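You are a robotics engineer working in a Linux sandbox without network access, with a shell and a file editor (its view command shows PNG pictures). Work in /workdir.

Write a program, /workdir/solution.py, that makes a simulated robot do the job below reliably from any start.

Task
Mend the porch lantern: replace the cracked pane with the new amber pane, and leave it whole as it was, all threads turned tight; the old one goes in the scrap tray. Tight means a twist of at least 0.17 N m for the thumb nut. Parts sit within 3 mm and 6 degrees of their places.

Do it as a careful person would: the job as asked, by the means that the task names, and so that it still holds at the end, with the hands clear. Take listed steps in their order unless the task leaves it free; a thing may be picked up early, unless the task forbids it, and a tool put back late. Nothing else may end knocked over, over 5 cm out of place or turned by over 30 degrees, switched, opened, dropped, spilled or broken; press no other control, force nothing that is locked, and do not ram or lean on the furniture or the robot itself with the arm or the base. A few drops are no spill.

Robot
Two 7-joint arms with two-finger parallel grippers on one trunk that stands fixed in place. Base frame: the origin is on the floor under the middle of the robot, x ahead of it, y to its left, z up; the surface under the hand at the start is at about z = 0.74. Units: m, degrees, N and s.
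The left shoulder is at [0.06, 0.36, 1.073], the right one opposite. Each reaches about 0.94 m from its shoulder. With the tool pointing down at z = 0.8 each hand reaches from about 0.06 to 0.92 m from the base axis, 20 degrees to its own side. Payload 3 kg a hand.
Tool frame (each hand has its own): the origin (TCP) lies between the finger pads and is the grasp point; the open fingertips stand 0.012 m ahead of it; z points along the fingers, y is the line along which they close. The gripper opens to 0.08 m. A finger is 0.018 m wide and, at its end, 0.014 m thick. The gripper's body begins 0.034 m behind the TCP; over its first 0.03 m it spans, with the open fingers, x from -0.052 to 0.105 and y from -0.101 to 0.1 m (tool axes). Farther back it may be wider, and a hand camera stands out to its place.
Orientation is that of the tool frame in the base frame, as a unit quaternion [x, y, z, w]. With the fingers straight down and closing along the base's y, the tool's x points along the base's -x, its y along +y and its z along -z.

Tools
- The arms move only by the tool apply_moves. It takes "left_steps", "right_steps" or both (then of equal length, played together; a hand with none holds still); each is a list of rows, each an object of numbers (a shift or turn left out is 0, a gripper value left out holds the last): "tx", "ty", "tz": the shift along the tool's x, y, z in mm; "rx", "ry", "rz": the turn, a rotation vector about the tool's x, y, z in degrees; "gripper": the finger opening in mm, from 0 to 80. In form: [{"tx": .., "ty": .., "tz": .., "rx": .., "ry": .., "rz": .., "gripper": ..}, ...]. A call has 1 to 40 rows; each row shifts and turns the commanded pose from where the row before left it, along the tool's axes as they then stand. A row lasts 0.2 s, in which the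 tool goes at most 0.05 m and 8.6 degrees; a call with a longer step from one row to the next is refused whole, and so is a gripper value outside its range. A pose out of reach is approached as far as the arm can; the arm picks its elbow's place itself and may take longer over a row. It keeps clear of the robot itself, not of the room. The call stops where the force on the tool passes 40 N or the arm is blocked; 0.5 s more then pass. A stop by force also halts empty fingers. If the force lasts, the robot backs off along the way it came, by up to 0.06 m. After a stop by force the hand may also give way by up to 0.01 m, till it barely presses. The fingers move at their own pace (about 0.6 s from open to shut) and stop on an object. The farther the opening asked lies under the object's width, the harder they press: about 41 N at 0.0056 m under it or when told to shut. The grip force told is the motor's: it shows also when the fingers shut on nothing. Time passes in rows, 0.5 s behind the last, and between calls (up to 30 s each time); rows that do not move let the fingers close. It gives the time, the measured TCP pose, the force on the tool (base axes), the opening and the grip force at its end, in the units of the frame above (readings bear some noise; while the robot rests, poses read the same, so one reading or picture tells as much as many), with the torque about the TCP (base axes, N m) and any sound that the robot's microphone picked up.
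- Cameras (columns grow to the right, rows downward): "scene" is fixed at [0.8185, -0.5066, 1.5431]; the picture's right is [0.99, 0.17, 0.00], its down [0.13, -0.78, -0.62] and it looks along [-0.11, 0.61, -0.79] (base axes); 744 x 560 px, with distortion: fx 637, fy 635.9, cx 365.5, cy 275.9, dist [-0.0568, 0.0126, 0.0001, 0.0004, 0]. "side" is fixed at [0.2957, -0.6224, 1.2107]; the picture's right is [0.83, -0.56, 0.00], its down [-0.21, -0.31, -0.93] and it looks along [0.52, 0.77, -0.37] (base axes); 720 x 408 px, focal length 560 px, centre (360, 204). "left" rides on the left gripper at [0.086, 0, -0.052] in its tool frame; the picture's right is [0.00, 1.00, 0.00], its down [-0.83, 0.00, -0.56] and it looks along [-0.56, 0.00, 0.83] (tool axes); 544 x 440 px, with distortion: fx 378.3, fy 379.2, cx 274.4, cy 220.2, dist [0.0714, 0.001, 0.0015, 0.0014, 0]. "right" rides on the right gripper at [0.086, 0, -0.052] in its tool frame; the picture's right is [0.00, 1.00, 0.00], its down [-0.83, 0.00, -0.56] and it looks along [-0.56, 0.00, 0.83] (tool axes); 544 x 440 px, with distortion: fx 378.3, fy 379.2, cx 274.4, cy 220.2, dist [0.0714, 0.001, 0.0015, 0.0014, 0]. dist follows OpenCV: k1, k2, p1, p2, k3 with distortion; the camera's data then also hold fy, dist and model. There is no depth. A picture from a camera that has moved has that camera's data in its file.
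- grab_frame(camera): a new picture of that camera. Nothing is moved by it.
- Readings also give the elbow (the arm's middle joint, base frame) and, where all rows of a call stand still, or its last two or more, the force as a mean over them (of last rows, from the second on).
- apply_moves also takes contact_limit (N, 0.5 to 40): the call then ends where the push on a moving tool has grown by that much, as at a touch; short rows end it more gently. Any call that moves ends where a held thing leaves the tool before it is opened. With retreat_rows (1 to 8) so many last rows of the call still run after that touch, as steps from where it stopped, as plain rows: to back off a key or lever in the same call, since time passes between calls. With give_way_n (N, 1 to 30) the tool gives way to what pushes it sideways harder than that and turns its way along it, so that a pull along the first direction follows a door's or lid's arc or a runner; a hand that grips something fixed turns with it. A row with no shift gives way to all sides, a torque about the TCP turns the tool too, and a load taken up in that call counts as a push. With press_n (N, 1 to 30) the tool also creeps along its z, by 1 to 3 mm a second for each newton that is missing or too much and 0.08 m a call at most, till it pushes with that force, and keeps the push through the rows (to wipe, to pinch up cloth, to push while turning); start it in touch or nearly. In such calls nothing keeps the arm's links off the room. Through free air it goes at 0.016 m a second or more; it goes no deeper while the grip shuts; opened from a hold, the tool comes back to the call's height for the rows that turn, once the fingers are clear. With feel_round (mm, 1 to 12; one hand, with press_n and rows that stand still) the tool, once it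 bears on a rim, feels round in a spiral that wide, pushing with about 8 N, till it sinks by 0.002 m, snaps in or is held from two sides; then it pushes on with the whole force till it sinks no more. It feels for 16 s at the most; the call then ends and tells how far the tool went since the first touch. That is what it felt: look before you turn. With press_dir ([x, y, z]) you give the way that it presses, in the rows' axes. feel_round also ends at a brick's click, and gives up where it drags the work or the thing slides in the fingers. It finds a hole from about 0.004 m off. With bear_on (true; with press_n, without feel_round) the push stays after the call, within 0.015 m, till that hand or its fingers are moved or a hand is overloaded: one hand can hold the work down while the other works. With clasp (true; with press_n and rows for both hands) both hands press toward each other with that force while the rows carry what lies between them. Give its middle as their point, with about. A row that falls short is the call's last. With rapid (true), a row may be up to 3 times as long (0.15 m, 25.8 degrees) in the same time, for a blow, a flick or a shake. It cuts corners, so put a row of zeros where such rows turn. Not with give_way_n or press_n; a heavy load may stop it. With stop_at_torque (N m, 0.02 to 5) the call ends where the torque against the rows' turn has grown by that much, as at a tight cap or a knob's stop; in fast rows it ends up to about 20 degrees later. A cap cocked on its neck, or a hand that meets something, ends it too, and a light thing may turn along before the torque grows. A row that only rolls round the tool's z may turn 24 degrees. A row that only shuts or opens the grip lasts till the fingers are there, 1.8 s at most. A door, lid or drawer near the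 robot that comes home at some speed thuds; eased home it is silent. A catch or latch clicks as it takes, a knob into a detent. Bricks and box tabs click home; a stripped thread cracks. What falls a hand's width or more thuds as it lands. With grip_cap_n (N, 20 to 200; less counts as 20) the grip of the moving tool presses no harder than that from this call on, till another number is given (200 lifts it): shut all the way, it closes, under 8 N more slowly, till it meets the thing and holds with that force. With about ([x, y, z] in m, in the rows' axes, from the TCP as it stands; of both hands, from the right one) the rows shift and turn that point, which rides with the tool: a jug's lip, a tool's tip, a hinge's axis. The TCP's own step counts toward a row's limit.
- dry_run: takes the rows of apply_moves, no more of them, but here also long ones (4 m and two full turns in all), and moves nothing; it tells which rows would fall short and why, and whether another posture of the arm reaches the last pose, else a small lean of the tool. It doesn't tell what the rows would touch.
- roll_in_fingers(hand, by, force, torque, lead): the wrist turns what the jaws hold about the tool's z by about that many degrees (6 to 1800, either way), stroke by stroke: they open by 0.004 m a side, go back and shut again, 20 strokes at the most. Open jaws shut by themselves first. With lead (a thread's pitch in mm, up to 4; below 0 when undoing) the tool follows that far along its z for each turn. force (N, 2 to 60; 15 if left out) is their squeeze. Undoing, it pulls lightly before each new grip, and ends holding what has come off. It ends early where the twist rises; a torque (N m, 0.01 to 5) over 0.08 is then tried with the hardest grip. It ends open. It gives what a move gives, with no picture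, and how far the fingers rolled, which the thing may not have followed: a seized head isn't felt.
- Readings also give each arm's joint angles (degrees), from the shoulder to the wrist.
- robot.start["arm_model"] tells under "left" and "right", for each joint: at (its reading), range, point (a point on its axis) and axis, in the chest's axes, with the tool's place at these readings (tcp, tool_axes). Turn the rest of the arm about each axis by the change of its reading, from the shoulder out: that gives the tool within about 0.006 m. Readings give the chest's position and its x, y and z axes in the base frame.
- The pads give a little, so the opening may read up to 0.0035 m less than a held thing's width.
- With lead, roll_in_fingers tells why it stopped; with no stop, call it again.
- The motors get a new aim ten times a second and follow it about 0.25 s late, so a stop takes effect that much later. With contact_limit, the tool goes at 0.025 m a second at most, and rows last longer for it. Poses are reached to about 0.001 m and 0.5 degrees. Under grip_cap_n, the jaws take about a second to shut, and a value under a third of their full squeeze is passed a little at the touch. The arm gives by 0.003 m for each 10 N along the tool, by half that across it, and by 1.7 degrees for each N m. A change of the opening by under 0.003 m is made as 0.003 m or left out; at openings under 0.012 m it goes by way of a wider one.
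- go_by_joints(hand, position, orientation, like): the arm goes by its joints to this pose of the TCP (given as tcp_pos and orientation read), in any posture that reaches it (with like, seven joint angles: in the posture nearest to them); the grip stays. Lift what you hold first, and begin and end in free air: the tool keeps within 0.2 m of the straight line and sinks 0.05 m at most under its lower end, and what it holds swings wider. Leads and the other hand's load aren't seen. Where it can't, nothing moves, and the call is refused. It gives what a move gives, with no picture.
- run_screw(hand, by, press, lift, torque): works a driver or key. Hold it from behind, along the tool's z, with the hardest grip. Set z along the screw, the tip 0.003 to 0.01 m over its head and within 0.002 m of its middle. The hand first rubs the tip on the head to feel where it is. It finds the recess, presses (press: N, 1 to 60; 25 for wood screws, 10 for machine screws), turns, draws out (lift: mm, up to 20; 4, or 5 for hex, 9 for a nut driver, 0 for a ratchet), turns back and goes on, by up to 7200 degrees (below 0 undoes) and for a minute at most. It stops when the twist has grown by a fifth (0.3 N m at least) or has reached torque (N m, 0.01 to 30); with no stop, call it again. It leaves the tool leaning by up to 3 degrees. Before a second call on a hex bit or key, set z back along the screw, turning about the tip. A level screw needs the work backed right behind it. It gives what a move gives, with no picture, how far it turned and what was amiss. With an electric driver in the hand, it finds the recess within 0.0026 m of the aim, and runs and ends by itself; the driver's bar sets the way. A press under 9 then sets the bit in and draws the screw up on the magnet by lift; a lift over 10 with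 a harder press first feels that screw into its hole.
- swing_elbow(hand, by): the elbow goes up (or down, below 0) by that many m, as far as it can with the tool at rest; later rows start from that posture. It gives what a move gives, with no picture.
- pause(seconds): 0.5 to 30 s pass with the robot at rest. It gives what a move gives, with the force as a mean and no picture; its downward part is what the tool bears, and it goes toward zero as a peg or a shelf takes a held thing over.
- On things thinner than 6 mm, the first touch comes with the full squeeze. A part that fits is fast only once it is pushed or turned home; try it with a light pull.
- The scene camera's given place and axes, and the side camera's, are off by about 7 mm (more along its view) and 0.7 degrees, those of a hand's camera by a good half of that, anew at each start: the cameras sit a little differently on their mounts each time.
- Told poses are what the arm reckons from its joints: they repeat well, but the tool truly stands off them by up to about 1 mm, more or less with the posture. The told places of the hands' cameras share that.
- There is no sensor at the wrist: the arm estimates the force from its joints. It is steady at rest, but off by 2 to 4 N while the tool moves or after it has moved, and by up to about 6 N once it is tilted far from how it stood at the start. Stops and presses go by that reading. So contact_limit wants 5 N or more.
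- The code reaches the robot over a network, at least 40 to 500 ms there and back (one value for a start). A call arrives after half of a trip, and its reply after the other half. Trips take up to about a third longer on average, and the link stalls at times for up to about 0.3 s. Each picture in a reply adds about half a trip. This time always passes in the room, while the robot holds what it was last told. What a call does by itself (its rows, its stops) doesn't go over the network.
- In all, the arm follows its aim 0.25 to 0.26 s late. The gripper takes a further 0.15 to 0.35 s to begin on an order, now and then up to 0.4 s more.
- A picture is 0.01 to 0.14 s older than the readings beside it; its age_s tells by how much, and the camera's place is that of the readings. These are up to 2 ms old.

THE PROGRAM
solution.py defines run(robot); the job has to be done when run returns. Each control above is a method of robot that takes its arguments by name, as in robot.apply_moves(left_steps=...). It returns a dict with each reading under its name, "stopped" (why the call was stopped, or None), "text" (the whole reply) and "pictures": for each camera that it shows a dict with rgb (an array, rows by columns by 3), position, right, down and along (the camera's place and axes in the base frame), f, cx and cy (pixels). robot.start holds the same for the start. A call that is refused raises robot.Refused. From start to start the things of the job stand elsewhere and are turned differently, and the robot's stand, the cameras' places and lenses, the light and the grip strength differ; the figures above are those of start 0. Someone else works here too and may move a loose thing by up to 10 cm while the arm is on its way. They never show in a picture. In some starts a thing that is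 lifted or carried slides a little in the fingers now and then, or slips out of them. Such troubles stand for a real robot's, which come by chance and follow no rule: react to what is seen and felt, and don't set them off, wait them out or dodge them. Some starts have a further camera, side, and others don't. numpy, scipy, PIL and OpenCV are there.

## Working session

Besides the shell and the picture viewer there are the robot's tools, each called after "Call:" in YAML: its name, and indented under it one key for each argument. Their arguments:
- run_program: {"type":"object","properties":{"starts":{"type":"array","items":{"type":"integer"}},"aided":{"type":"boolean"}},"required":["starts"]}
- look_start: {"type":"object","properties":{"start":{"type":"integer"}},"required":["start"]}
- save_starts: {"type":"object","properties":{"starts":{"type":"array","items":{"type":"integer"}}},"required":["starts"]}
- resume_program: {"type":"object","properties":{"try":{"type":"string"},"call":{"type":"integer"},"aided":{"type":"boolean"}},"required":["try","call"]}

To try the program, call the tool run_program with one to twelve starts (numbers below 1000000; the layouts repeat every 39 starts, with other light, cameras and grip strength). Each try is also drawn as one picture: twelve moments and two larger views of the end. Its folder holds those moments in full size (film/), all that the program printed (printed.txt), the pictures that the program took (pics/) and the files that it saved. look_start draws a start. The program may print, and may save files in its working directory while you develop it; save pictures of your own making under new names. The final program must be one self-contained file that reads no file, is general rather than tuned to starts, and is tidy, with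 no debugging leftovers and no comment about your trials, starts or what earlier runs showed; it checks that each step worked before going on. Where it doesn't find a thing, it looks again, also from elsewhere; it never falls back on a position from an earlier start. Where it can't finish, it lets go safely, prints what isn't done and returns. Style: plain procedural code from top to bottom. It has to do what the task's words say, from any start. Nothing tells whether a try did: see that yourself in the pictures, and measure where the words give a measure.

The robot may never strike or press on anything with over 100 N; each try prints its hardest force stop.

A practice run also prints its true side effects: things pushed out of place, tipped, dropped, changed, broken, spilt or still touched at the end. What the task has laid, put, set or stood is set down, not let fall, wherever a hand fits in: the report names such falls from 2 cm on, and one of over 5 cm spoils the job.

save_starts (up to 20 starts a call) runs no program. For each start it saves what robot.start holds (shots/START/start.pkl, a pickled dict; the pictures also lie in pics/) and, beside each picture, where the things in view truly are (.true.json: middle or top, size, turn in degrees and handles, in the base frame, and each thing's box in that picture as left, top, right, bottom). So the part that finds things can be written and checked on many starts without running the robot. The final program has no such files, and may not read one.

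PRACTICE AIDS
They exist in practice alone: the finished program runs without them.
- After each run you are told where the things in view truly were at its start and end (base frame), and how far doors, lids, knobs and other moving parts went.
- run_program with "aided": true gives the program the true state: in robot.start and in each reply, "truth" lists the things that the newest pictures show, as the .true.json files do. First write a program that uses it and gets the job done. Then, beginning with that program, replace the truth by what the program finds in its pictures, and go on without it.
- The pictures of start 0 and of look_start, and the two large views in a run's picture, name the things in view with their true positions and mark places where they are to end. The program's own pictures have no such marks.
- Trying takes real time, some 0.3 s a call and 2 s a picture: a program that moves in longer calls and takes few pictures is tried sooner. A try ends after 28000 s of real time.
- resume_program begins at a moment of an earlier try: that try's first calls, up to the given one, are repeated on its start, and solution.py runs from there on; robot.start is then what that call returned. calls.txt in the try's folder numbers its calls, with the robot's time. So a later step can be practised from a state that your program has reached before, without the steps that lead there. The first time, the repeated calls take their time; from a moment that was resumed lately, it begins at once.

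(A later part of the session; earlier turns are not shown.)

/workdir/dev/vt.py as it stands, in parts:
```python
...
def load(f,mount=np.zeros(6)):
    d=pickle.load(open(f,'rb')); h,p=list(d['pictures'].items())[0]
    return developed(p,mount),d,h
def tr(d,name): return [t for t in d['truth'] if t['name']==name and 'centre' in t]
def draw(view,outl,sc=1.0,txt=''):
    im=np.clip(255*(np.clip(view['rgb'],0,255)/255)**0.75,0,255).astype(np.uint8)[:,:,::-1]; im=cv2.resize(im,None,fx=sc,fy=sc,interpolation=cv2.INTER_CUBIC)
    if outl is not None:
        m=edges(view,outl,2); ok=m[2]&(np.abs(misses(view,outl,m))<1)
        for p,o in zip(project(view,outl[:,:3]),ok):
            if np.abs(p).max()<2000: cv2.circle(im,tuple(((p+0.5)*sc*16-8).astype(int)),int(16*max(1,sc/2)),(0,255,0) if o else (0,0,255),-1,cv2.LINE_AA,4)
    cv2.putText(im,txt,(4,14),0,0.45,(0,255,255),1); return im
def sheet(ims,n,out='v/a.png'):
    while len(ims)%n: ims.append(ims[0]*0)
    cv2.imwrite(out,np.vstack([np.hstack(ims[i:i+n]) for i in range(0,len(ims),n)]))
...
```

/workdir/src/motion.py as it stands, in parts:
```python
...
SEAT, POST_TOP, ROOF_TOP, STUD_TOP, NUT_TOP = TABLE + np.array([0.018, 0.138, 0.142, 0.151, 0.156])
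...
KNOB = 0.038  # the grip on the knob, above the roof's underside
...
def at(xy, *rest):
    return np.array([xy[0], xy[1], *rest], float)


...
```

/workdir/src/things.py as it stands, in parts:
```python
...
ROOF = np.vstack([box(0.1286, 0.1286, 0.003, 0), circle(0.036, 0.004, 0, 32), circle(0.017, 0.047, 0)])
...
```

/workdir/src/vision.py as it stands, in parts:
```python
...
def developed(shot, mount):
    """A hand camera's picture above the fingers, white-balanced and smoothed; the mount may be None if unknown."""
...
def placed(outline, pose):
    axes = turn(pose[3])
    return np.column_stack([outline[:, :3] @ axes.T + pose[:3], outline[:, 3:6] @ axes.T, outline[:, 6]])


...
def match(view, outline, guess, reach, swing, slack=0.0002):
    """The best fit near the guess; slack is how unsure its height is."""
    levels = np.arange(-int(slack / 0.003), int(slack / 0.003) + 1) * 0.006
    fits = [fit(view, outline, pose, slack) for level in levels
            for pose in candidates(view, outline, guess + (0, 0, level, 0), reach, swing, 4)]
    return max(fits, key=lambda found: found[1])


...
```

Call:
run_program:
  starts: [0,1,2,3]
  aided: true

```text
start 0: the program ran to its end; ended at 1359 s after 747 calls; force stops 0; side effects: none; picture: runs/016_start0/film.png
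truly, at the start (base frame, m): amber pane middle [0.752, 0.181, 0.807], turned 36.0 degrees; amber pane middle [0.728, -0.001, 0.817], turned 0.0 degrees; amber pane middle [0.728, 0.091, 0.817], turned -180.0 degrees; lantern roof middle [0.728, 0.045, 0.905], turned -90.0 degrees; thumb nut middle [0.682, 0.091, 0.889], turned -90.0 degrees; thumb nut middle [0.774, -0.001, 0.889], turned -90.0 degrees; cracked pane middle [0.682, 0.045, 0.817], turned -90.0 degrees; scrap tray top [0.768, -0.101, 0.744], turned 95.0 degrees; aluminum fence middle [0.748, 0.417, 0.766], turned 0.0 degrees; pine blank middle [0.748, 0.333, 0.749], turned 0.0 degrees; stop peg middle [0.708, 0.468, 0.767], turned -90.0 degrees; scrap tray middle [0.768, -0.101, 0.752], turned 95.0 degrees; pane stand middle [0.75, 0.183, 0.755], turned 36.0 degrees; peg holder middle [0.748, 0.44, 0.75], turned -90.0 degrees; stop peg middle [0.788, 0.468, 0.767], turned -90.0 degrees; star knob middle [0.62, 0.545, 0.752], turned 90.0 degrees
truly, at the end (base frame, m): amber pane middle [0.682, 0.046, 0.817], turned -90.0 degrees; amber pane middle [0.728, 0.0, 0.817], turned 0.0 degrees; lantern roof middle [0.728, 0.046, 0.905], turned -90.0 degrees; thumb nut middle [0.682, 0.092, 0.889], turned 37.0 degrees; thumb nut middle [0.774, 0.0, 0.889], turned -171.0 degrees; cracked pane middle [0.785, -0.099, 0.745], turned -85.0 degrees; scrap tray top [0.768, -0.101, 0.744], turned 95.0 degrees; star knob middle [0.62, 0.545, 0.752], turned 90.0 degrees
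The lantern is mended.
clock 1358.8 pics 127 cpu 35

start 1: the program ran to its end; ended at 1038 s after 532 calls; force stops 0; side effects: lantern frame was pushed out of place; picture: runs/016_start1/film.png
truly, at the start (base frame, m): amber pane middle [0.634, 0.169, 0.807], turned -22.0 degrees; amber pane middle [0.678, -0.001, 0.817], turned 0.0 degrees; amber pane middle [0.724, 0.045, 0.817], turned 90.0 degrees; amber pane middle [0.678, 0.091, 0.817], turned -180.0 degrees; lantern roof middle [0.678, 0.045, 0.905], turned -90.0 degrees; thumb nut middle [0.632, 0.091, 0.889], turned -90.0 degrees; thumb nut middle [0.724, -0.001, 0.889], turned -90.0 degrees; cracked pane middle [0.632, 0.045, 0.817], turned -90.0 degrees; scrap tray top [0.708, -0.19, 0.744], turned -90.0 degrees; aluminum fence middle [0.698, 0.417, 0.766], turned 0.0 degrees; pine blank middle [0.698, 0.333, 0.749], turned 0.0 degrees; stop peg middle [0.658, 0.468, 0.767], turned -90.0 degrees; pane stand middle [0.635, 0.172, 0.755], turned -22.0 degrees; peg holder middle [0.698, 0.44, 0.75], turned -90.0 degrees; stop peg middle [0.738, 0.468, 0.767], turned -90.0 degrees; scrap tray middle [0.708, -0.19, 0.752], turned -90.0 degrees
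truly, at the end (base frame, m): amber pane middle [0.371, -0.242, 0.831], turned -47.0 degrees; amber pane middle [0.436, -0.244, 0.825], turned 43.0 degrees; lantern roof middle [0.413, -0.203, 0.911], turned -47.0 degrees; thumb nut middle [0.35, -0.244, 0.748], turned 99.0 degrees; thumb nut middle [0.477, -0.207, 0.895], turned 157.0 degrees; cracked pane middle [0.741, -0.191, 0.745], turned -94.0 degrees; scrap tray top [0.725, -0.19, 0.744], turned -94.0 degrees; star knob middle [0.57, 0.545, 0.752], turned 90.0 degrees; stop peg middle [0.658, 0.468, 0.767], turned -90.0 degrees; lantern frame middle [0.404, -0.211, 0.823], turned -47.0 degrees; aluminum fence middle [0.698, 0.417, 0.766], turned 0.0 degrees
Stopped, as the lantern is not to be seen. Not done: put nuts on, put lantern back
clock 1038.0 pics 122 cpu 44

start 2: the program ran to its end; ended at 716 s after 432 calls; force stops 0; side effects: lantern frame was pushed out of place; picture: runs/016_start2/film.png
truly, at the start (base frame, m): amber pane middle [0.672, 0.105, 0.807], turned 5.0 degrees; amber pane middle [0.778, -0.101, 0.817], turned 0.0 degrees; amber pane middle [0.778, -0.009, 0.817], turned -180.0 degrees; lantern roof middle [0.778, -0.055, 0.905], turned -90.0 degrees; thumb nut middle [0.732, -0.009, 0.889], turned -90.0 degrees; thumb nut middle [0.824, -0.101, 0.889], turned -90.0 degrees; cracked pane middle [0.732, -0.055, 0.817], turned -90.0 degrees; scrap tray top [0.808, -0.29, 0.744], turned -90.0 degrees; pane stand middle [0.672, 0.108, 0.755], turned 5.0 degrees; scrap tray middle [0.808, -0.29, 0.752], turned -90.0 degrees
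truly, at the end (base frame, m): amber pane middle [0.452, -0.316, 0.819], turned -45.0 degrees; amber pane middle [0.517, -0.317, 0.825], turned 45.0 degrees; lantern roof middle [0.476, -0.292, 0.911], turned -45.0 degrees; thumb nut middle [0.538, -0.251, 0.748], turned 21.0 degrees; thumb nut middle [0.542, -0.292, 0.907], turned -25.0 degrees; cracked pane middle [0.825, -0.291, 0.745], turned -90.0 degrees; scrap tray top [0.808, -0.29, 0.744], turned -90.0 degrees; lantern frame middle [0.485, -0.284, 0.823], turned -45.0 degrees; star knob middle [0.67, 0.445, 0.752], turned 90.0 degrees
Stopped, as the lantern is not to be seen. Not done: put nuts on, put lantern back
clock 715.5 pics 92 cpu 36

start 3: the program ran to its end; ended at 790 s after 450 calls; force stops 0; side effects: lantern frame was pushed out of place; picture: runs/016_start3/film.png
truly, at the start (base frame, m): amber pane middle [0.722, 0.175, 0.807], turned 35.0 degrees; amber pane middle [0.678, -0.001, 0.817], turned 0.0 degrees; amber pane middle [0.678, 0.091, 0.817], turned -180.0 degrees; lantern roof middle [0.678, 0.045, 0.905], turned -90.0 degrees; thumb nut middle [0.632, 0.091, 0.889], turned -90.0 degrees; thumb nut middle [0.724, -0.001, 0.889], turned -90.0 degrees; cracked pane middle [0.632, 0.045, 0.817], turned -90.0 degrees; scrap tray top [0.708, -0.19, 0.744], turned -90.0 degrees; lantern frame middle [0.678, 0.045, 0.815], turned -90.0 degrees; pane stand middle [0.72, 0.178, 0.755], turned 35.0 degrees; pine blank middle [0.698, 0.333, 0.749], turned 0.0 degrees; aluminum fence middle [0.698, 0.417, 0.766], turned 0.0 degrees; stop peg middle [0.658, 0.468, 0.767], turned -90.0 degrees; scrap tray middle [0.708, -0.19, 0.752], turned -90.0 degrees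; peg holder middle [0.698, 0.44, 0.75], turned -90.0 degrees
truly, at the end (base frame, m): amber pane middle [0.356, -0.103, 0.817], turned 130.0 degrees; amber pane middle [0.35, -0.169, 0.817], turned 40.0 degrees; lantern roof middle [0.311, -0.093, 0.905], turned 167.0 degrees; thumb nut middle [0.394, -0.256, 0.747], turned -86.0 degrees; thumb nut middle [0.256, -0.127, 0.895], turned -23.0 degrees; cracked pane middle [0.725, -0.191, 0.745], turned -90.0 degrees; scrap tray top [0.708, -0.19, 0.744], turned -90.0 degrees; aluminum fence middle [0.698, 0.417, 0.766], turned 0.0 degrees
Stopped, as the lantern is not to be seen. Not done: put nuts on, put lantern back
clock 790.3 pics 101 cpu 38
```

```bash
cd /workdir && cat runs/016_start0/log.txt | cut -c1-170
```

```text
> bring_lantern_near t0
 see_roof #1 [0.7251 0.0437 0.8865 0.2758] q0.90 T:roof d[-2.9, -1.3] z0.905 y-90 t0
 > calibrate t7 left
  see_roof #2 [0.7248 0.0437 0.8861 0.2550] q0.90 T:roof d[-3.2, -1.3] z0.905 y-90 t0
  solve_mount #8 ([0.0034 -0.0022 0.0084 -0.1372 -0.3163 0.3056],[0.7285 0.0460 0.8780 -0.0989])
 free_place #9 [0.5085 0.0160]
 > move_lantern t39 [0.5085 0.0160 0.8780 -0.0989]
  see_roof #10 [0.7284 0.0460 0.8781 -0.2049] q0.91 T:roof d[0.4, 1.0] z0.905 y-90 t0
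  see_roof #11 [0.7280 0.0459 0.8782 -0.1736] q0.83 T:roof d[0.0, 0.9] z0.905 y-90 t0
  grasp ok t55 [0.7279 0.0454 0.9160] w0.0328
  see_roof #12 [0.5088 0.0145 0.8780 -0.5203] q0.91 T:roof d[0.8, 0.5] z0.905 y-90 t0
 > calibrate t66 right
  see_roof #13 [0.5040 0.0123 0.8778 -0.0952] q0.88 T:roof d[-4.0, -1.7] z0.905 y-90 t0
  solve_mount #19 ([0.0007 0.0021 0.0013 -0.0748 0.2172 0.3710],[0.5066 0.0139 0.8780 -0.3151])
 > calibrate t99 left
  see_roof #20 [0.5088 0.0147 0.8781 -0.4950] q0.91 T:roof d[0.8, 0.7] z0.905 y-90 t0
  solve_mount #26 ([0.0031 -0.0022 0.0083 -0.1768 -0.2397 0.3517],[0.5088 0.0147 0.8780 -0.4153])
> find_cracked_pane t128
 see_roof #27 [0.5091 0.0146 0.8782 -0.5124] q0.88 T:roof d[1.1, 0.6] z0.905 y-90 t0
 see_cracks #28 0.1091
> take_nuts_off t132
 free_place #29 [0.4885 -0.1860]
 > unscrew t134 0
  see_roof #30 [0.5088 0.0146 0.8781 -0.4841] q0.91 T:roof d[0.8, 0.6] z0.905 y-90 t0
  see_nut #31 [0.4629 0.0609 0.8960 37.1] q0.79 T:nut d[-0.1, 0.9] z0.889 y-90 t0
  grasp ok t150 [0.4630 0.0611 0.9012] w0.0229
  > lantern_turn t155 0
   see_roof #32 [0.5092 0.0149 0.8781 -0.8356] q0.89 T:roof d[0.2, 0.9] z0.905 y-91 t0
  lantern_turn #32 -0.3515
  see_nut #33 [0.4634 0.0614 0.8960 30.6] q0.90 T:nut d[0.4, 0.4] z0.889 y-31 t0
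  grasp ok t181 [0.4633 0.0611 0.9024] w0.0215
  > run_nut t181 [0.4634 0.0614 0.9015] 1960
   ! t195 l [0.4632 0.0618 0.9021] y-13 w0.0229 the torque grew by the amount asked; the commanded p
  run_nut #33 [0.4634 0.0614 0.9035]
  see_stud #34 [0.4630 0.0613 0.8910]
  ! t285 l [0.4879 -0.1858 0.7561] y0 w0.0229 the force on the tool changed by as much as was aske
 set_down #34 True
 free_place #35 [0.4745 -0.2540]
 > unscrew t291 1
  see_roof #36 [0.5089 0.0160 0.8782 -0.9030] q0.88 T:roof d[-0.1, 1.0] z0.905 y-91 t0
  see_nut #37 [0.5539 -0.0305 0.8960 1.6545] q0.96 T:nut d[-0.1, 1.5] z0.889 y-91 t0
  grasp ok t307 [0.5540 -0.0304 0.9014] w0.0229
  > lantern_turn t312 1
   see_roof #38 [0.5094 0.0159 0.8781 -0.4243] q0.91 T:roof d[0.4, 0.9] z0.905 y-90 t0
  lantern_turn #38 0.4787
  see_nut #39 [0.5549 -0.0302 0.8960 4.6] q0.96 T:nut d[-0.1, 0.8] z0.889 y-30 t0
  grasp ok t338 [0.5550 -0.0302 0.9014] w0.0215
  > run_nut t338 [0.5549 -0.0302 0.9015] 1960
  run_nut #39 [0.5549 -0.0302 0.9035]
  see_stud #40 [0.5564 -0.0296 0.8910]
  ! t437 l [0.4748 -0.2536 0.7560] y0 w0.0229 the force on the tool changed by as much as was aske
 set_down #40 True
> take_roof_off t440
 see_roof #41 [0.5094 0.0157 0.8781 1.8061] q0.92 T:roof d[0.4, 0.7] z0.905 y-88 t0
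 see_roof #42 [0.5090 0.0158 0.8782 1.8438] q0.94 T:roof d[-0.0, 0.8] z0.905 y-88 t0
 free_place #43 [0.4785 0.2660]
 see_roof #44 [0.5093 0.0158 0.8783 1.7593] q0.83 T:roof d[0.3, 0.8] z0.905 y-88 t0
 grasp ok t457 [0.5094 0.0158 0.9171] w0.0331
  ! t472 l [0.4783 0.2660 0.7788] y0 w0.0331 the force on the tool changed by as much as was aske
 set_down #44 True
 see_roof #45 [0.4782 0.2666 0.7401 2.4] q0.78 T:roof d[0.2, 0.6] z0.767 y-87 t0
> scrap_old_pane t477
 see_tray #46 None q0.11
 see_tray #47 [0.7660 -0.1004 0.7401 5.5] q0.56 T:tray d[-2.0, 0.6] z0.752 y95 t0
 see_tray #48 [0.7666 -0.0996 0.7400 5.3] q0.61 T:tray d[-1.4, 1.4] z0.752 y95 t0
 see_frame #49 [0.5069 0.0153 0.8778 2.2] q0.89 T:frame d[-2.1, 0.3] z0.815 y-88 t0
 see_cracks #50 0.1064
 see_frame #51 [0.5073 0.0153 0.8778 2.2] q0.86 T:frame d[-1.7, 0.3] z0.815 y-88 t0
 grasp ok t502 [0.4615 0.0131 0.8589] w0.0023
 see_tray #52 [0.7663 -0.1009 0.7399 5.3] q0.81 T:tray d[-1.7, 0.1] z0.752 y95 t0
 held_pane #53 [-0.0010 0.0008 0.1010]
 > lay_in_tray t511 right [0.7663 -0.1009 0.7399 5.3] 0.101
  ! t519 r [0.8073 -0.0970 0.8418] y95 w0.0023 the force on the tool changed by as much as was aske
 lies_in_tray #54 True
> fit_new_pane t541
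 see_frame #55 [0.5090 0.0164 0.8779 2.1] q0.80 T:frame d[0.0, 1.4] z0.815 y-88 t0
 > take_new_pane t548
   see_pane_top #56 [0.7543 0.1792 0.8670 36.0]
  see_new_pane #56 [0.7543 0.1792 0.8670 36.0 -3.0] T:pane d[2.3, -1.8] z0.807 y36 t3
   see_pane_top #57 [0.7542 0.1791 0.8670 36.3]
  see_new_pane #57 [0.7542 0.1791 0.8670 36.3 -3.0] T:pane d[2.2, -1.9] z0.807 y36 t3
  grasp ok t564 [0.7530 0.1794 0.8434] w0.0026
 take_new_pane #57 [-0.0008 0.0004 0.0954]
 held_pane #58 [0.0001 0.0004 0.0954]
 > lower_into_slots t573 [0.0001 0.0004 0.0954]
  see_frame #59 [0.5091 0.0162 0.8777 2.0] q0.78 T:frame d[0.1, 1.2] z0.815 y-88 t0
  see_frame #60 [0.5088 0.0158 0.8776 2.1] q0.72 T:frame d[-0.2, 0.8] z0.815 y-88 t0
 lower_into_slots #60 True
 see_frame #61 [0.5085 0.0165 0.8776 2.4] q0.92 T:frame d[0.5, 0.5] z0.815 y-87 t0
 see_cracks #62 0
 see_pane_top #62 [0.4620 0.0150 0.8770 92.4]
> put_roof_on t627
 see_roof #63 [0.4783 0.2665 0.7401 2.4] q0.78 T:roof d[0.3, 0.5] z0.767 y-87 t0
 see_frame #64 [0.5086 0.0165 0.8779 2.4] q0.92 T:frame d[0.6, 0.5] z0.815 y-87 t0
 see_roof #65 [0.4780 0.2668 0.7403 2.4] q0.93 T:roof d[0.0, 0.8] z0.767 y-87 t0
 grasp ok t648 [0.4783 0.2664 0.7783] w0.0328
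 see_roof #66 None q0.39
 ! t665 l [0.5081 0.0165 0.9270] y-83 w0.0328 the force on the tool changed by as much as was aske
 ! t683 l [0.5082 0.0169 0.9151] y-84 w0.0328 feel
 see_roof #67 [0.5082 0.0174 0.8784 0.2464] q0.91 T:roof d[0.2, 0.4] z0.905 y-90 t0
 see_stud #68 [0.4625 0.0634 0.8910]
 see_stud #69 [0.5547 -0.0283 0.8910]
> put_nuts_on t697
 see_roof #70 [0.5083 0.0175 0.8782 0.1371] q0.93 T:roof d[0.3, 0.5] z0.905 y-90 t0
 > start_nut t700 1
  > fetch_nut t700
   see_nuts_on #71 ([0.4895 -0.1842 0.7490],[0.4769 -0.2525 0.7490])
   see_nuts_on #72 ([0.4756 -0.2524 0.7490])
   grasp ok t723 [0.4756 -0.2519 0.7545] w0.0215
  see_stud #73 [0.5545 -0.0295 0.8910]
  ! t742 l [0.5548 -0.0303 0.9026] y61 w0.0215 the force on the tool changed by as much as was aske
  > lantern_turn t747 1
   see_roof #74 [0.5086 0.0173 0.8780 0.3728] q0.91 T:roof d[0.6, 0.3] z0.905 y-89 t0
  lantern_turn #74 0.2357
  see_nut #75 [0.5555 -0.0284 0.9020 24.5] q0.94 T:nut d[0.5, 1.6] z0.895 y128 t0
 start_nut #75 True
 > tighten t757 1
  see_nut #76 [0.5553 -0.0283 0.9018 4.2] q1.00 T:nut d[0.3, 1.7] z0.895 y128 t0
  grasp ok t768 [0.5551 -0.0286 0.9042] w0.0215
  > run_nut t768 [0.5553 -0.0283 0.9038] -1950
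  run_nut #76 [0.5553 -0.0283 0.9015]
  > lantern_turn t842 1
   see_roof #77 [0.5125 0.0225 0.8781 -4.4] q0.89 T:roof d[0.5, 0.5] z0.905 y-94 t0
  lantern_turn #77 -4.758
  see_nut #78 [0.5558 -0.0275 0.8961 -0.1146] q0.90 T:nut d[0.8, 0.5] z0.889 y-38 t0
  grasp ok t862 [0.5560 -0.0275 0.9013] w0.0226
  > lantern_turn t870 1
   see_roof #79 [0.5133 0.0229 0.8781 -3.9] q0.89 T:roof d[0.3, 0.9] z0.905 y-94 t0
  lantern_turn #79 0.4748
  see_nut #80 [0.5566 -0.0271 0.8960 -0.0510] q1.00 T:nut d[0.6, 0.9] z0.889 y-100 t0
  grasp ok t890 [0.5559 -0.0272 0.9020] w0.0215
  > lantern_turn t898 1
   see_roof #81 [0.5137 0.0228 0.8781 -3.8] q0.89 T:roof d[0.7, 0.8] z0.905 y-94 t0
  lantern_turn #81 0.151
  see_nut #82 [0.5568 -0.0269 0.8960 -0.0256] q1.00 T:nut d[0.8, 1.1] z0.889 y-158 t0
  grasp ok t914 [0.5568 -0.0265 0.9017] w0.0229
  ! t918 l [0.5575 -0.0267 0.9010] y-48 w0.0215 the torque grew by the amount asked; the commanded p
  > lantern_turn t920 1
   see_roof #83 [0.5192 0.0271 0.8781 -9.2] q0.86 T:roof d[0.2, 1.1] z0.905 y-99 t0
  lantern_turn #83 -5.457
  see_nut #84 [0.5573 -0.0262 0.8960 -0.0410] q1.00 T:nut d[0.3, 0.8] z0.889 y-176 t0
  grasp ok t936 [0.5569 -0.0264 0.9012] w0.0223
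  ! t938 l [0.5575 -0.0264 0.9012] y-34 w0.0223 the torque grew by the amount asked; the commanded p
  > lantern_turn t941 1
   see_roof #85 [0.5382 0.0360 0.8783 -27.3] q0.89 T:roof d[0.2, 1.0] z0.905 y-117 t0
  lantern_turn #85 -18.05
  see_nut #86 [0.5582 -0.0268 0.8958 39.8] q0.98 T:nut d[0.2, 0.2] z0.889 y162 t0
 tighten #86 True
 see_roof #87 [0.5385 0.0364 0.8782 -27.2] q0.91 T:roof d[0.5, 1.4] z0.905 y-117 t0
 > start_nut t954 0
  > fetch_nut t954
   see_nuts_on #88 ([0.4884 -0.1852 0.7490])
   see_nuts_on #89 ()
   grasp MISS t965 [0.4885 -0.1857 0.8156] w0.0444
   see_nuts_on #90 ([0.5459 -0.1194 0.7490])
   see_nuts_on #91 ([0.5458 -0.1193 0.7490])
   see_nuts_on #92 ([0.5461 -0.1186 0.7490])
   see_nuts_on #93 ([0.5423 -0.1202 0.7490])
   see_nuts_on #94 ()
   see_nuts_on #95 ()
   see_nuts_on #96 ([0.5439 -0.1197 0.7490])
   see_nuts_on #97 ([0.5422 -0.1218 0.7490])
   see_nuts_on #98 ()
   see_nuts_on #99 ()
   see_nuts_on #100 ([0.5442 -0.1192 0.7490])
   > move_lantern t1018 [0.5371 0.0982 0.8780 -0.0989]
    see_roof #101 [0.5384 0.0362 0.8781 -27.2] q0.86 T:roof d[0.4, 1.2] z0.905 y-117 t0
    see_roof #102 [0.5382 0.0363 0.8783 -27.2] q0.80 T:roof d[0.2, 1.3] z0.905 y-117 t0
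    grasp ok t1032 [0.5381 0.0357 0.9164] w0.0328
    see_roof #103 [0.5386 0.0976 0.8780 -0.2487] q0.77 T:roof d[1.6, 0.6] z0.905 y-90 t0
   free_place #104 [0.4885 -0.1840]
   see_nuts_on #105 ([0.5450 -0.1198 0.7490])
   grasp ok t1063 [0.5454 -0.1200 0.7546] w0.0215
    ! t1082 l [0.4892 -0.1842 0.7544] y0 w0.0215 the force on the tool changed by as much as was aske
   set_down #105 True
   > move_lantern t1084 [0.5085 0.0160 0.8780 -0.0989]
    see_roof #106 [0.5378 0.0975 0.8782 -0.3076] q0.80 T:roof d[0.8, 0.5] z0.905 y-90 t0
    see_roof #107 [0.5378 0.0977 0.8782 -0.2727] q0.80 T:roof d[0.8, 0.7] z0.905 y-90 t0
    grasp ok t1095 [0.5382 0.0972 0.9162] w0.0328
    see_roof #108 [0.5085 0.0165 0.8780 -0.3262] q0.90 T:roof d[0.5, 1.5] z0.905 y-90 t0
   see_nuts_on #109 ([0.4904 -0.1828 0.7490])
   see_nuts_on #110 ([0.4891 -0.1828 0.7490])
   grasp ok t1129 [0.4892 -0.1832 0.7551] w0.0229
  see_stud #111 [0.4622 0.0613 0.8910]
  ! t1146 l [0.4624 0.0610 0.9031] y63 w0.0229 the force on the tool changed by as much as was aske
  > lantern_turn t1151 0
   see_roof #112 [0.5084 0.0168 0.8781 -0.4352] q0.91 T:roof d[0.4, 0.8] z0.905 y-90 t0
  lantern_turn #112 -0.109
  see_nut #113 [0.4626 0.0622 0.9020 19.0] q0.98 T:nut d[0.6, 1.2] z0.895 y-28 t0
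 start_nut #113 True
 > tighten t1161 0
  see_nut #114 [0.4626 0.0621 0.9018 37.2] q0.85 T:nut d[0.6, 1.1] z0.895 y-28 t0
  grasp ok t1173 [0.4627 0.0622 0.9039] w0.0229
  > run_nut t1173 [0.4626 0.0621 0.9038] -1950
   ! t1214 l [0.4627 0.0621 0.9008] y-204 w0.0215 the torque grew by the amount asked; the commanded p
  run_nut #114 [0.4626 0.0621 0.9015]
  > lantern_turn t1249 0
   see_roof #115 [0.5074 0.0162 0.8780 -1.7393] q0.88 T:roof d[0.4, 1.2] z0.905 y-92 t0
  lantern_turn #115 -1.304
  see_nut #116 [0.4631 0.0625 0.8960 -0.0870] q0.96 T:nut d[0.1, 0.5] z0.889 y157 t0
  grasp ok t1266 [0.4637 0.0624 0.9017] w0.0229
  > lantern_turn t1274 0
   see_roof #117 [0.5077 0.0165 0.8782 -2.1] q0.89 T:roof d[0.7, 0.5] z0.905 y-92 t0
  lantern_turn #117 -0.354
  see_nut #118 [0.4636 0.0631 0.8961 -0.1063] q0.94 T:nut d[0.6, 0.1] z0.889 y97 t0
  grasp ok t1290 [0.4639 0.0633 0.9015] w0.0226
  > lantern_turn t1297 0
   see_roof #119 [0.5078 0.0169 0.8780 -2.5] q0.88 T:roof d[0.8, 0.9] z0.905 y-92 t0
  lantern_turn #119 -0.3888
  see_nut #120 [0.4642 0.0638 0.8961 -0.0958] q0.98 T:nut d[0.2, 0.8] z0.889 y36 t0
  grasp ok t1313 [0.4639 0.0635 0.9022] w0.0215
  ! t1315 l [0.4642 0.0632 0.9024] y-31 w0.0212 the torque grew by the amount asked; the commanded p
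  > lantern_turn t1317 0
   see_roof #121 [0.4969 0.0090 0.8780 -15.4] q0.90 T:roof d[0.9, 1.0] z0.905 y-105 t0
  lantern_turn #121 -12.89
  see_nut #122 [0.4648 0.0647 0.8959 -3.8] q1.00 T:nut d[0.8, 0.7] z0.889 y22 t0
 tighten #122 True
> put_lantern_back t1327
 free_place #124 [0.7285 0.0460]
 > move_lantern t1332 [0.7285 0.0460 0.8780 -0.0989]
  see_roof #125 [0.4969 0.0090 0.8782 -15.3] q0.84 T:roof d[0.9, 1.0] z0.905 y-105 t0
  see_roof #126 [0.4967 0.0088 0.8784 -15.4] q0.79 T:roof d[0.7, 0.8] z0.905 y-105 t0
  grasp ok t1342 [0.4967 0.0082 0.9162] w0.0328
  see_roof #127 [0.7280 0.0473 0.8781 -0.2857] q0.86 T:roof d[-0.0, 1.3] z0.905 y-90 t0
> withdraw t1354
```

```bash
cd /workdir && for s in 1 2 3; do echo == $s; sed -n '/> put_nuts_on/,$p' runs/016_start$s/log.txt | cut -c1-170 | head -70; done
```

```text
== 1
> put_nuts_on t694
 see_roof #72 [0.4522 0.0138 0.8781 3.7] q0.93 T:roof d[-0.8, 0.8] z0.905 y-86 t0
 > start_nut t698 1
  > fetch_nut t698
   see_nuts_on #73 ([0.4416 -0.2548 0.7490],[0.4376 -0.1837 0.7490])
   see_nuts_on #74 ([0.4412 -0.2545 0.7490])
   grasp ok t728 [0.4413 -0.2540 0.7546] w0.0215
  see_stud #75 [0.5018 -0.0300 0.8910]
  ! t749 l [0.5021 -0.0304 0.9063] y58 w0.0215 the force on the tool changed by as much as was aske
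  ! t767 l [0.5042 -0.0270 0.9057] y57 w0.0215 feel
  > lantern_turn t772 1
   see_roof #76 [0.4548 0.0165 0.8781 3.4] q0.92 T:roof d[-0.2, 0.5] z0.905 y-87 t0
  lantern_turn #76 -0.3345
  see_nut #77 [0.5041 -0.0262 0.9020 7.0] q1.00 T:nut d[-0.9, 0.8] z0.895 y125 t0
 start_nut #77 False
 > clear_roof t783
  see_roof #78 [0.4548 0.0166 0.8781 3.4] q0.94 T:roof d[-0.2, 0.6] z0.905 y-87 t0
  see_nuts_on #79 ([0.5099 -0.0289 0.8910])
  see_nuts_on #80 ([0.5036 -0.0288 0.8910])
  free_place #81 [0.4535 -0.2526]
  see_nuts_on #82 ([0.5091 -0.0304 0.8910])
  grasp ok t812 [0.5098 -0.0306 0.9013] w0.0218
   ! t818 l [0.4547 -0.2521 0.9576] y-0 w0.0215 the force on the tool changed by as much as was aske
   ! t820 l [0.4546 -0.2516 0.9577] y-0 w0.0215 the force on the tool changed by as much as was aske
  set_down #82 True
  see_roof #83 None q0.21
  see_roof #84 None q0.58
  see_roof #85 None q0.59
  see_roof #86 None q0.46
  see_roof #87 None q0.55
  see_roof #88 [0.4951 -0.2518 0.8779 44.9] q0.80 T:roof d[-0.9, 0.2] z0.905 y-45 t0
  see_roof #89 [0.4956 -0.2516 0.8780 45.0] q0.90 T:roof d[-0.4, 0.4] z0.905 y-45 t0
  see_nuts_on #90 ([0.5675 -0.2524 0.8910])
  see_nuts_on #91 ()
  free_place #92 [0.3715 -0.0946]
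  see_nuts_on #93 ([0.5555 -0.2517 0.8910])
  grasp ok t876 [0.5553 -0.2512 0.9017] w0.0215
   ! t884 l [0.3706 -0.0948 0.9593] y-0 w0.0215 the force on the tool changed by as much as was aske
   ! t885 l [0.3707 -0.0949 0.9593] y-0 w0.0215 the force on the tool changed by as much as was aske
  set_down #93 True
  see_roof #94 None q0.37
  see_roof #95 None q0.53
  see_roof #96 None q0.53
  see_roof #97 [0.2930 -0.0944 0.8779 56.1] q0.94 T:roof d[0.0, 0.6] z0.905 y146 t0
  see_roof #98 [0.2926 -0.0952 0.8779 56.1] q0.86 T:roof d[-0.4, -0.2] z0.905 y146 t0
  see_nuts_on #99 ()
  see_nuts_on #100 ([0.2244 -0.1089 0.8910])
  free_place #101 [0.4875 -0.1466]
  see_nuts_on #102 ([0.2244 -0.1095 0.8910])
  grasp ok t931 [0.2246 -0.1099 0.9017] w0.0215
   ! t939 l [0.4885 -0.1475 0.9598] y-0 w0.0215 the force on the tool changed by as much as was aske
   ! t941 l [0.4886 -0.1482 0.9599] y-0 w0.0215 the force on the tool changed by as much as was aske
  set_down #102 True
  see_roof #103 None q0.26
  see_roof #104 None q0.45
  see_roof #105 None q0.46
  see_roof #106 None q0.49
  see_roof #107 None q0.48
  see_roof #108 None q0.58
  see_roof #109 [0.5402 -0.1501 0.8780 40.6] q0.86 T:roof d[-0.8, -0.1] z0.905 y-50 t0
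  see_roof #110 [0.5410 -0.1499 0.8781 39.8] q0.91 T:roof d[0.0, 0.1] z0.905 y-50 t0
  see_nuts_on #111 ([0.6123 -0.1567 0.8910])
  see_nuts_on #112 ()
  free_place #113 [0.3515 -0.2146]
  see_nuts_on #114 ([0.6105 -0.1569 0.8910])
  grasp ok t996 [0.6101 -0.1567 0.9015] w0.0218
   ! t1002 l [0.3521 -0.2149 0.9586] y0 w0.0215 the force on the tool changed by as much as was aske
   ! t1003 l [0.3526 -0.2151 0.9586] y0 w0.0215 the force on the tool changed by as much as was aske
  set_down #114 True
  see_roof #115 None q0.33
== 2
> put_nuts_on t599
 see_roof #74 [0.5592 -0.0506 0.8781 -0.2469] q0.95 T:roof d[0.2, 0.4] z0.905 y-90 t0
 > start_nut t602 1
  > fetch_nut t602
   see_nuts_on #75 ([0.7574 0.0317 0.7490],[0.5395 -0.2499 0.7490],[0.4827 -0.3005 0.7490])
   see_nuts_on #76 ([0.5399 -0.2499 0.7490],[0.4829 -0.3008 0.7490])
   grasp ok t618 [0.4823 -0.3013 0.7546] w0.0232
  see_stud #77 [0.6049 -0.0974 0.8910]
  ! t629 l [0.6056 -0.0981 0.9057] y59 w0.0228 the force on the tool changed by as much as was aske
  ! t647 l [0.6012 -0.0993 0.9027] y60 w0.0228 feel
  > lantern_turn t651 1
   see_roof #78 [0.5579 -0.0511 0.8780 -2.7] q0.88 T:roof d[-0.1, 0.9] z0.905 y-93 t0
  lantern_turn #78 -2.49
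  see_nut #79 [0.6017 -0.0988 0.9020 23.3] q1.00 T:nut d[0.7, 0.2] z0.895 y-80 t0
 start_nut #79 False
 > clear_roof t660
  see_roof #80 [0.5580 -0.0512 0.8780 -2.8] q0.93 T:roof d[-0.0, 0.8] z0.905 y-93 t0
  see_nuts_on #81 ([0.6065 -0.1015 0.8910])
  see_nuts_on #82 ([0.6007 -0.1015 0.8910])
  free_place #83 [0.4650 -0.2640]
  see_nuts_on #84 ([0.6048 -0.1025 0.8910])
  grasp ok t683 [0.6040 -0.1024 0.9025] w0.0224
   ! t687 l [0.4653 -0.2643 0.9594] y-1 w0.0213 the force on the tool changed by as much as was aske
   ! t688 l [0.4647 -0.2643 0.9596] y-1 w0.0213 the force on the tool changed by as much as was aske
  set_down #84 True
  see_roof #85 None q0.29
  see_roof #86 None q0.57
  see_roof #87 None q0.41
  see_roof #88 None q0.41
  see_roof #89 None q0.54
  see_roof #90 None q0.60
  see_roof #91 None q0.53
  see_roof #92 None q0.43
> withdraw t711
== 3
> put_nuts_on t602
 see_roof #72 [0.4523 0.0130 0.8780 2.7] q0.92 T:roof d[-0.7, 0.0] z0.905 y-87 t0
 > start_nut t605 1
  > fetch_nut t605
   see_nuts_on #73 ([0.4506 -0.2535 0.7490],[0.4367 -0.1839 0.7490])
   see_nuts_on #74 ([0.4504 -0.2540 0.7490])
   grasp ok t630 [0.4508 -0.2544 0.7545] w0.0216
  see_stud #75 [0.5000 -0.0324 0.8910]
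  ! t648 l [0.5002 -0.0326 0.9052] y57 w0.0216 the force on the tool changed by as much as was aske
  ! t665 l [0.5013 -0.0290 0.9018] y58 w0.0216 feel
  > lantern_turn t670 1
   see_roof #76 [0.4504 0.0122 0.8779 5.5] q0.91 T:roof d[-0.6, -0.8] z0.905 y-85 t0
  lantern_turn #76 2.828
  see_nut #77 [0.5006 -0.0288 0.9020 46.2] q1.00 T:nut d[-1.4, 0.2] z0.895 y125 t0
 start_nut #77 False
 > clear_roof t679
  see_roof #78 [0.4502 0.0125 0.8780 5.5] q0.91 T:roof d[-0.8, -0.5] z0.905 y-85 t0
  see_nuts_on #79 ([0.5068 -0.0307 0.8910])
  see_nuts_on #80 ()
  free_place #81 [0.4510 -0.2538]
  see_nuts_on #82 ([0.5053 -0.0314 0.8910])
  grasp ok t702 [0.5049 -0.0313 0.9014] w0.0216
   ! t706 l [0.4525 -0.2548 0.9596] y0 w0.0213 the force on the tool changed by as much as was aske
   ! t707 l [0.4531 -0.2547 0.9594] y0 w0.0213 the force on the tool changed by as much as was aske
  set_down #82 True
  see_roof #83 None q0.09
  see_roof #84 None q0.55
  see_roof #85 None q0.48
  see_roof #86 None q0.23
  see_roof #87 None q0.49
  see_roof #88 [0.5283 -0.2726 0.8779 72.6] q0.90 T:roof d[-0.7, 0.4] z0.905 y-18 t0
  see_roof #89 [0.5277 -0.2737 0.8778 72.7] q0.88 T:roof d[-1.3, -0.7] z0.905 y-18 t0
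  see_nuts_on #90 ([0.5933 -0.2411 0.8910])
  see_nuts_on #91 ()
  free_place #92 [0.3810 -0.1378]
  see_nuts_on #93 ([0.5823 -0.2452 0.8910])
  grasp ok t755 [0.5826 -0.2451 0.9008] w0.0229
   ! t762 l [0.3808 -0.1385 0.9576] y0 w0.0216 the force on the tool changed by as much as was aske
   ! t764 l [0.3807 -0.1384 0.9577] y0 w0.0216 the force on the tool changed by as much as was aske
  set_down #93 True
  see_roof #94 None q0.34
  see_roof #95 None q0.53
  see_roof #96 None q0.45
  see_roof #97 None q0.47
  see_roof #98 None q0.48
  see_roof #99 None q0.50
  see_roof #100 None q0.53
  see_roof #101 None q0.58
> withdraw t784
```

```bash
cd /workdir && cat dev/vt.py; cat dev/pk.py; ls runs/016_start1 | head -150 | tr '\n' ' '
```

```text
import sys,glob,pickle,time,numpy as np,cv2
exec(open('src/motion.py').read()); exec(open('src/vision.py').read()); exec(open('src/things.py').read())
np.set_printoptions(precision=2,suppress=True,linewidth=200)
def load(f,mount=np.zeros(6)):
    d=pickle.load(open(f,'rb')); h,p=list(d['pictures'].items())[0]
    return developed(p,mount),d,h
def tr(d,name): return [t for t in d['truth'] if t['name']==name and 'centre' in t]
def draw(view,outl,sc=1.0,txt=''):
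    im=np.clip(255*(np.clip(view['rgb'],0,255)/255)**0.75,0,255).astype(np.uint8)[:,:,::-1]; im=cv2.resize(im,None,fx=sc,fy=sc,interpolation=cv2.INTER_CUBIC)
    if outl is not None:
        m=edges(view,outl,2); ok=m[2]&(np.abs(misses(view,outl,m))<1)
        for p,o in zip(project(view,outl[:,:3]),ok):
            if np.abs(p).max()<2000: cv2.circle(im,tuple(((p+0.5)*sc*16-8).astype(int)),int(16*max(1,sc/2)),(0,255,0) if o else (0,0,255),-1,cv2.LINE_AA,4)
    cv2.putText(im,txt,(4,14),0,0.45,(0,255,255),1); return im
def sheet(ims,n,out='v/a.png'):
    while len(ims)%n: ims.append(ims[0]*0)
    cv2.imwrite(out,np.vstack([np.hstack(ims[i:i+n]) for i in range(0,len(ims),n)]))
def tpose(t,dz): return np.array([*t['centre'][:2],t['centre'][2]-dz,t['yaw']+90.])
def calib(run,ROOF,verbose=False):
    fs=sorted(glob.glob(run+'/*_mend.pkl'))[3:]; M={}
    for h in('left','right'):
        L=[load(f) for f in fs]; L=[l for l in L if l[2]==h]
        if not L: continue
        T=tpose(tr(L[0][1],'lantern roof')[0],0.027)
        ps=[match(l[0],ROOF,T,0.012,4,0.004)[0] for l in L]
        m,p=solve_mount([l[0] for l in L],ROOF,ps,np.zeros(6)); M[h]=m; M[h+'p']=p
        if verbose:
            e=np.array([fit(mounted(l[0],m),ROOF,p,0.004)[0]-p for l in L])*[1000,1000,1000,1]
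            print(run[5:],h[0],m*[1000,1000,1000,1,1,1],'err',(p-T)[[0,1,3]]*[1000,1000,1],'scatter',np.abs(e).max(0))
    return M
def mm_off(v,O,reach=5):
    m=edges(v,O,reach); n=np.cross(O[:,3:6],UP); g=((project(v,O[:,:3]+0.001*n)-project(v,O[:,:3]))*m[1]).sum(1)
    return np.where(m[2],-misses(v,O,m)/g,np.nan)
MM=pickle.load(open('dev/mounts.pkl','rb'))
def loadc(f):
    v,d,h=load(f); return mounted(v,MM[f.rsplit('/',1)[0],h]),d,h
import sys,cv2,numpy as np,pickle
out=sys.argv[1]; n=int(sys.argv[2]); sc=float(sys.argv[3]); ims=[]
for f in sys.argv[4:]:
    d=pickle.load(open(f,'rb')); im=list(d['pictures'].values())[0]['rgb'][:,:,::-1]
    im=cv2.resize(im,(int(544*sc),int(440*sc)),interpolation=cv2.INTER_CUBIC if sc>1 else cv2.INTER_AREA)
    cv2.putText(im,f.split('/')[-1][:-4],(5,18),0,0.55,(0,255,255),1); ims.append(im)
while len(ims)%n: ims.append(ims[0]*0)
cv2.imwrite(out,np.vstack([np.hstack(ims[i:i+n]) for i in range(0,len(ims),n)]))
001_find_lantern.pkl 002_find_lantern.pkl 003_find_lantern.pkl 004_find_lantern.pkl 005_calibrate.pkl 006_calibrate.pkl 007_calibrate.pkl 008_calibrate.pkl 009_calibrate.pkl 010_calibrate.pkl 011_free_place.pkl 012_find_lantern.pkl 013_grasp_knob.pkl 014_find_lantern.pkl 015_find_lantern.pkl 016_calibrate.pkl 017_calibrate.pkl 018_calibrate.pkl 019_calibrate.pkl 020_calibrate.pkl 021_calibrate.pkl 022_find_lantern.pkl 023_calibrate.pkl 024_calibrate.pkl 025_calibrate.pkl 026_calibrate.pkl 027_calibrate.pkl 028_calibrate.pkl 029_find_lantern.pkl 030_inspect_pane.pkl 031_free_place.pkl 032_find_lantern.pkl 033_grasp_nut_on_stud.pkl 034_find_lantern.pkl 035_grasp_nut_on_stud.pkl 036_unscrew.pkl 037_free_place.pkl 038_find_lantern.pkl 039_grasp_nut_on_stud.pkl 040_find_lantern.pkl 041_grasp_nut_on_stud.pkl 042_unscrew.pkl 043_find_lantern.pkl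 044_find_roof.pkl 045_free_place.pkl 046_grasp_knob.pkl 047_find_roof.pkl 048_scrap_old_pane.pkl 049_find_lantern.pkl 050_inspect_pane.pkl 051_scrap_old_pane.pkl 052_scrap_old_pane.pkl 053_held_pane.pkl 054_lies_in_tray.pkl 055_find_lantern.pkl 056_take_new_pane.pkl 057_take_new_pane.pkl 058_take_new_pane.pkl 059_take_new_pane.pkl 060_held_pane.pkl 061_lower_into_slots.pkl 062_lower_into_slots.pkl 063_find_lantern.pkl 064_inspect_pane.pkl 065_find_roof.pkl 066_find_lantern.pkl 067_grasp_knob.pkl 068_put_roof_on.pkl 069_find_roof.pkl 070_roof_is_seated.pkl 071_roof_is_seated.pkl 072_find_lantern.pkl 073_find_nut.pkl 074_grasp_loose_nut.pkl 075_start_nut.pkl 076_find_lantern.pkl 077_start_nut.pkl 078_find_lantern.pkl 079_nuts_on_roof.pkl 080_nuts_on_roof.pkl 081_free_place.pkl 082_grasp_loose_nut.pkl 083_find_lantern.pkl 084_find_lantern.pkl 085_find_lantern.pkl 086_find_lantern.pkl 087_find_lantern.pkl 088_find_lantern.pkl 089_find_lantern.pkl 090_nuts_on_roof.pkl 091_nuts_on_roof.pkl 092_free_place.pkl 093_grasp_loose_nut.pkl 094_find_lantern.pkl 095_find_lantern.pkl 096_find_lantern.pkl 097_find_lantern.pkl 098_find_lantern.pkl 099_nuts_on_roof.pkl 100_nuts_on_roof.pkl 101_free_place.pkl 102_grasp_loose_nut.pkl 103_find_lantern.pkl 104_find_lantern.pkl 105_find_lantern.pkl 106_find_lantern.pkl 107_find_lantern.pkl 108_find_lantern.pkl 109_find_lantern.pkl 110_find_lantern.pkl 111_nuts_on_roof.pkl 112_nuts_on_roof.pkl 113_free_place.pkl 114_grasp_loose_nut.pkl 115_find_lantern.pkl 116_find_lantern.pkl 117_find_lantern.pkl 118_find_lantern.pkl 119_find_lantern.pkl 120_find_lantern.pkl 121_find_lantern.pkl 122_find_lantern.pkl calls.txt film film.png log.txt pics printed.txt solution.py 
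```

```bash
cd /workdir && cat >> dev/vt.py <<'E'
def L(f):
    if '*' in f: f=sorted(glob.glob(f))[0]
    d=pickle.load(open(f,'rb')); h,p=list(d['pictures'].items())[0]
    return developed(p,d['mount']),d,h
def P(run,n): return L('runs/%s/%03d_*.pkl'%(run,n))
E
cat > /tmp/a.py <<'E'
exec(open('dev/vt.py').read())
ims=[]
g=np.array([0.4548,0.0166,POST_TOP,3.4])
for n,(dx,dy) in zip((84,85,86,87),((0,0),(0,0),(-0.18,0),(0,0.2))):
    v,d,h=P('016_start1',n)
    pose,q=match(v,ROOF,g+(dx,dy,0,0),0.17,45)
    ims.append(draw(v,placed(ROOF,pose),1.0,'%d q%.2f'%(n,q)))
v,d,h=P('016_start0',66)
here=np.array(d['left_tcp_pos'])
pose,q=match(v,ROOF,at(here,here[2]-KNOB-0.006,2),0.008,45,0.009); print(pose,q,here,tr(d,'lantern roof'))
ims.append(draw(v,placed(ROOF,pose),1.0,'held q%.2f'%q))
v,d,h=P('016_start1',75)
ims.append(draw(v,None,1.0,'stud'))
sheet(ims,3)
E
python /tmp/a.py
```

```text
[0.5  0.01 0.91 1.92] 0.3894927536231884 [0.51 0.02 0.96] [{'name': 'lantern roof', 'centre': [0.508, 0.015, 0.95], 'size': [0.128, 0.128, 0.054], 'yaw': -88.0, 'tilt': 0, 'foot_top_z': [0.923, 0.977]}]
```

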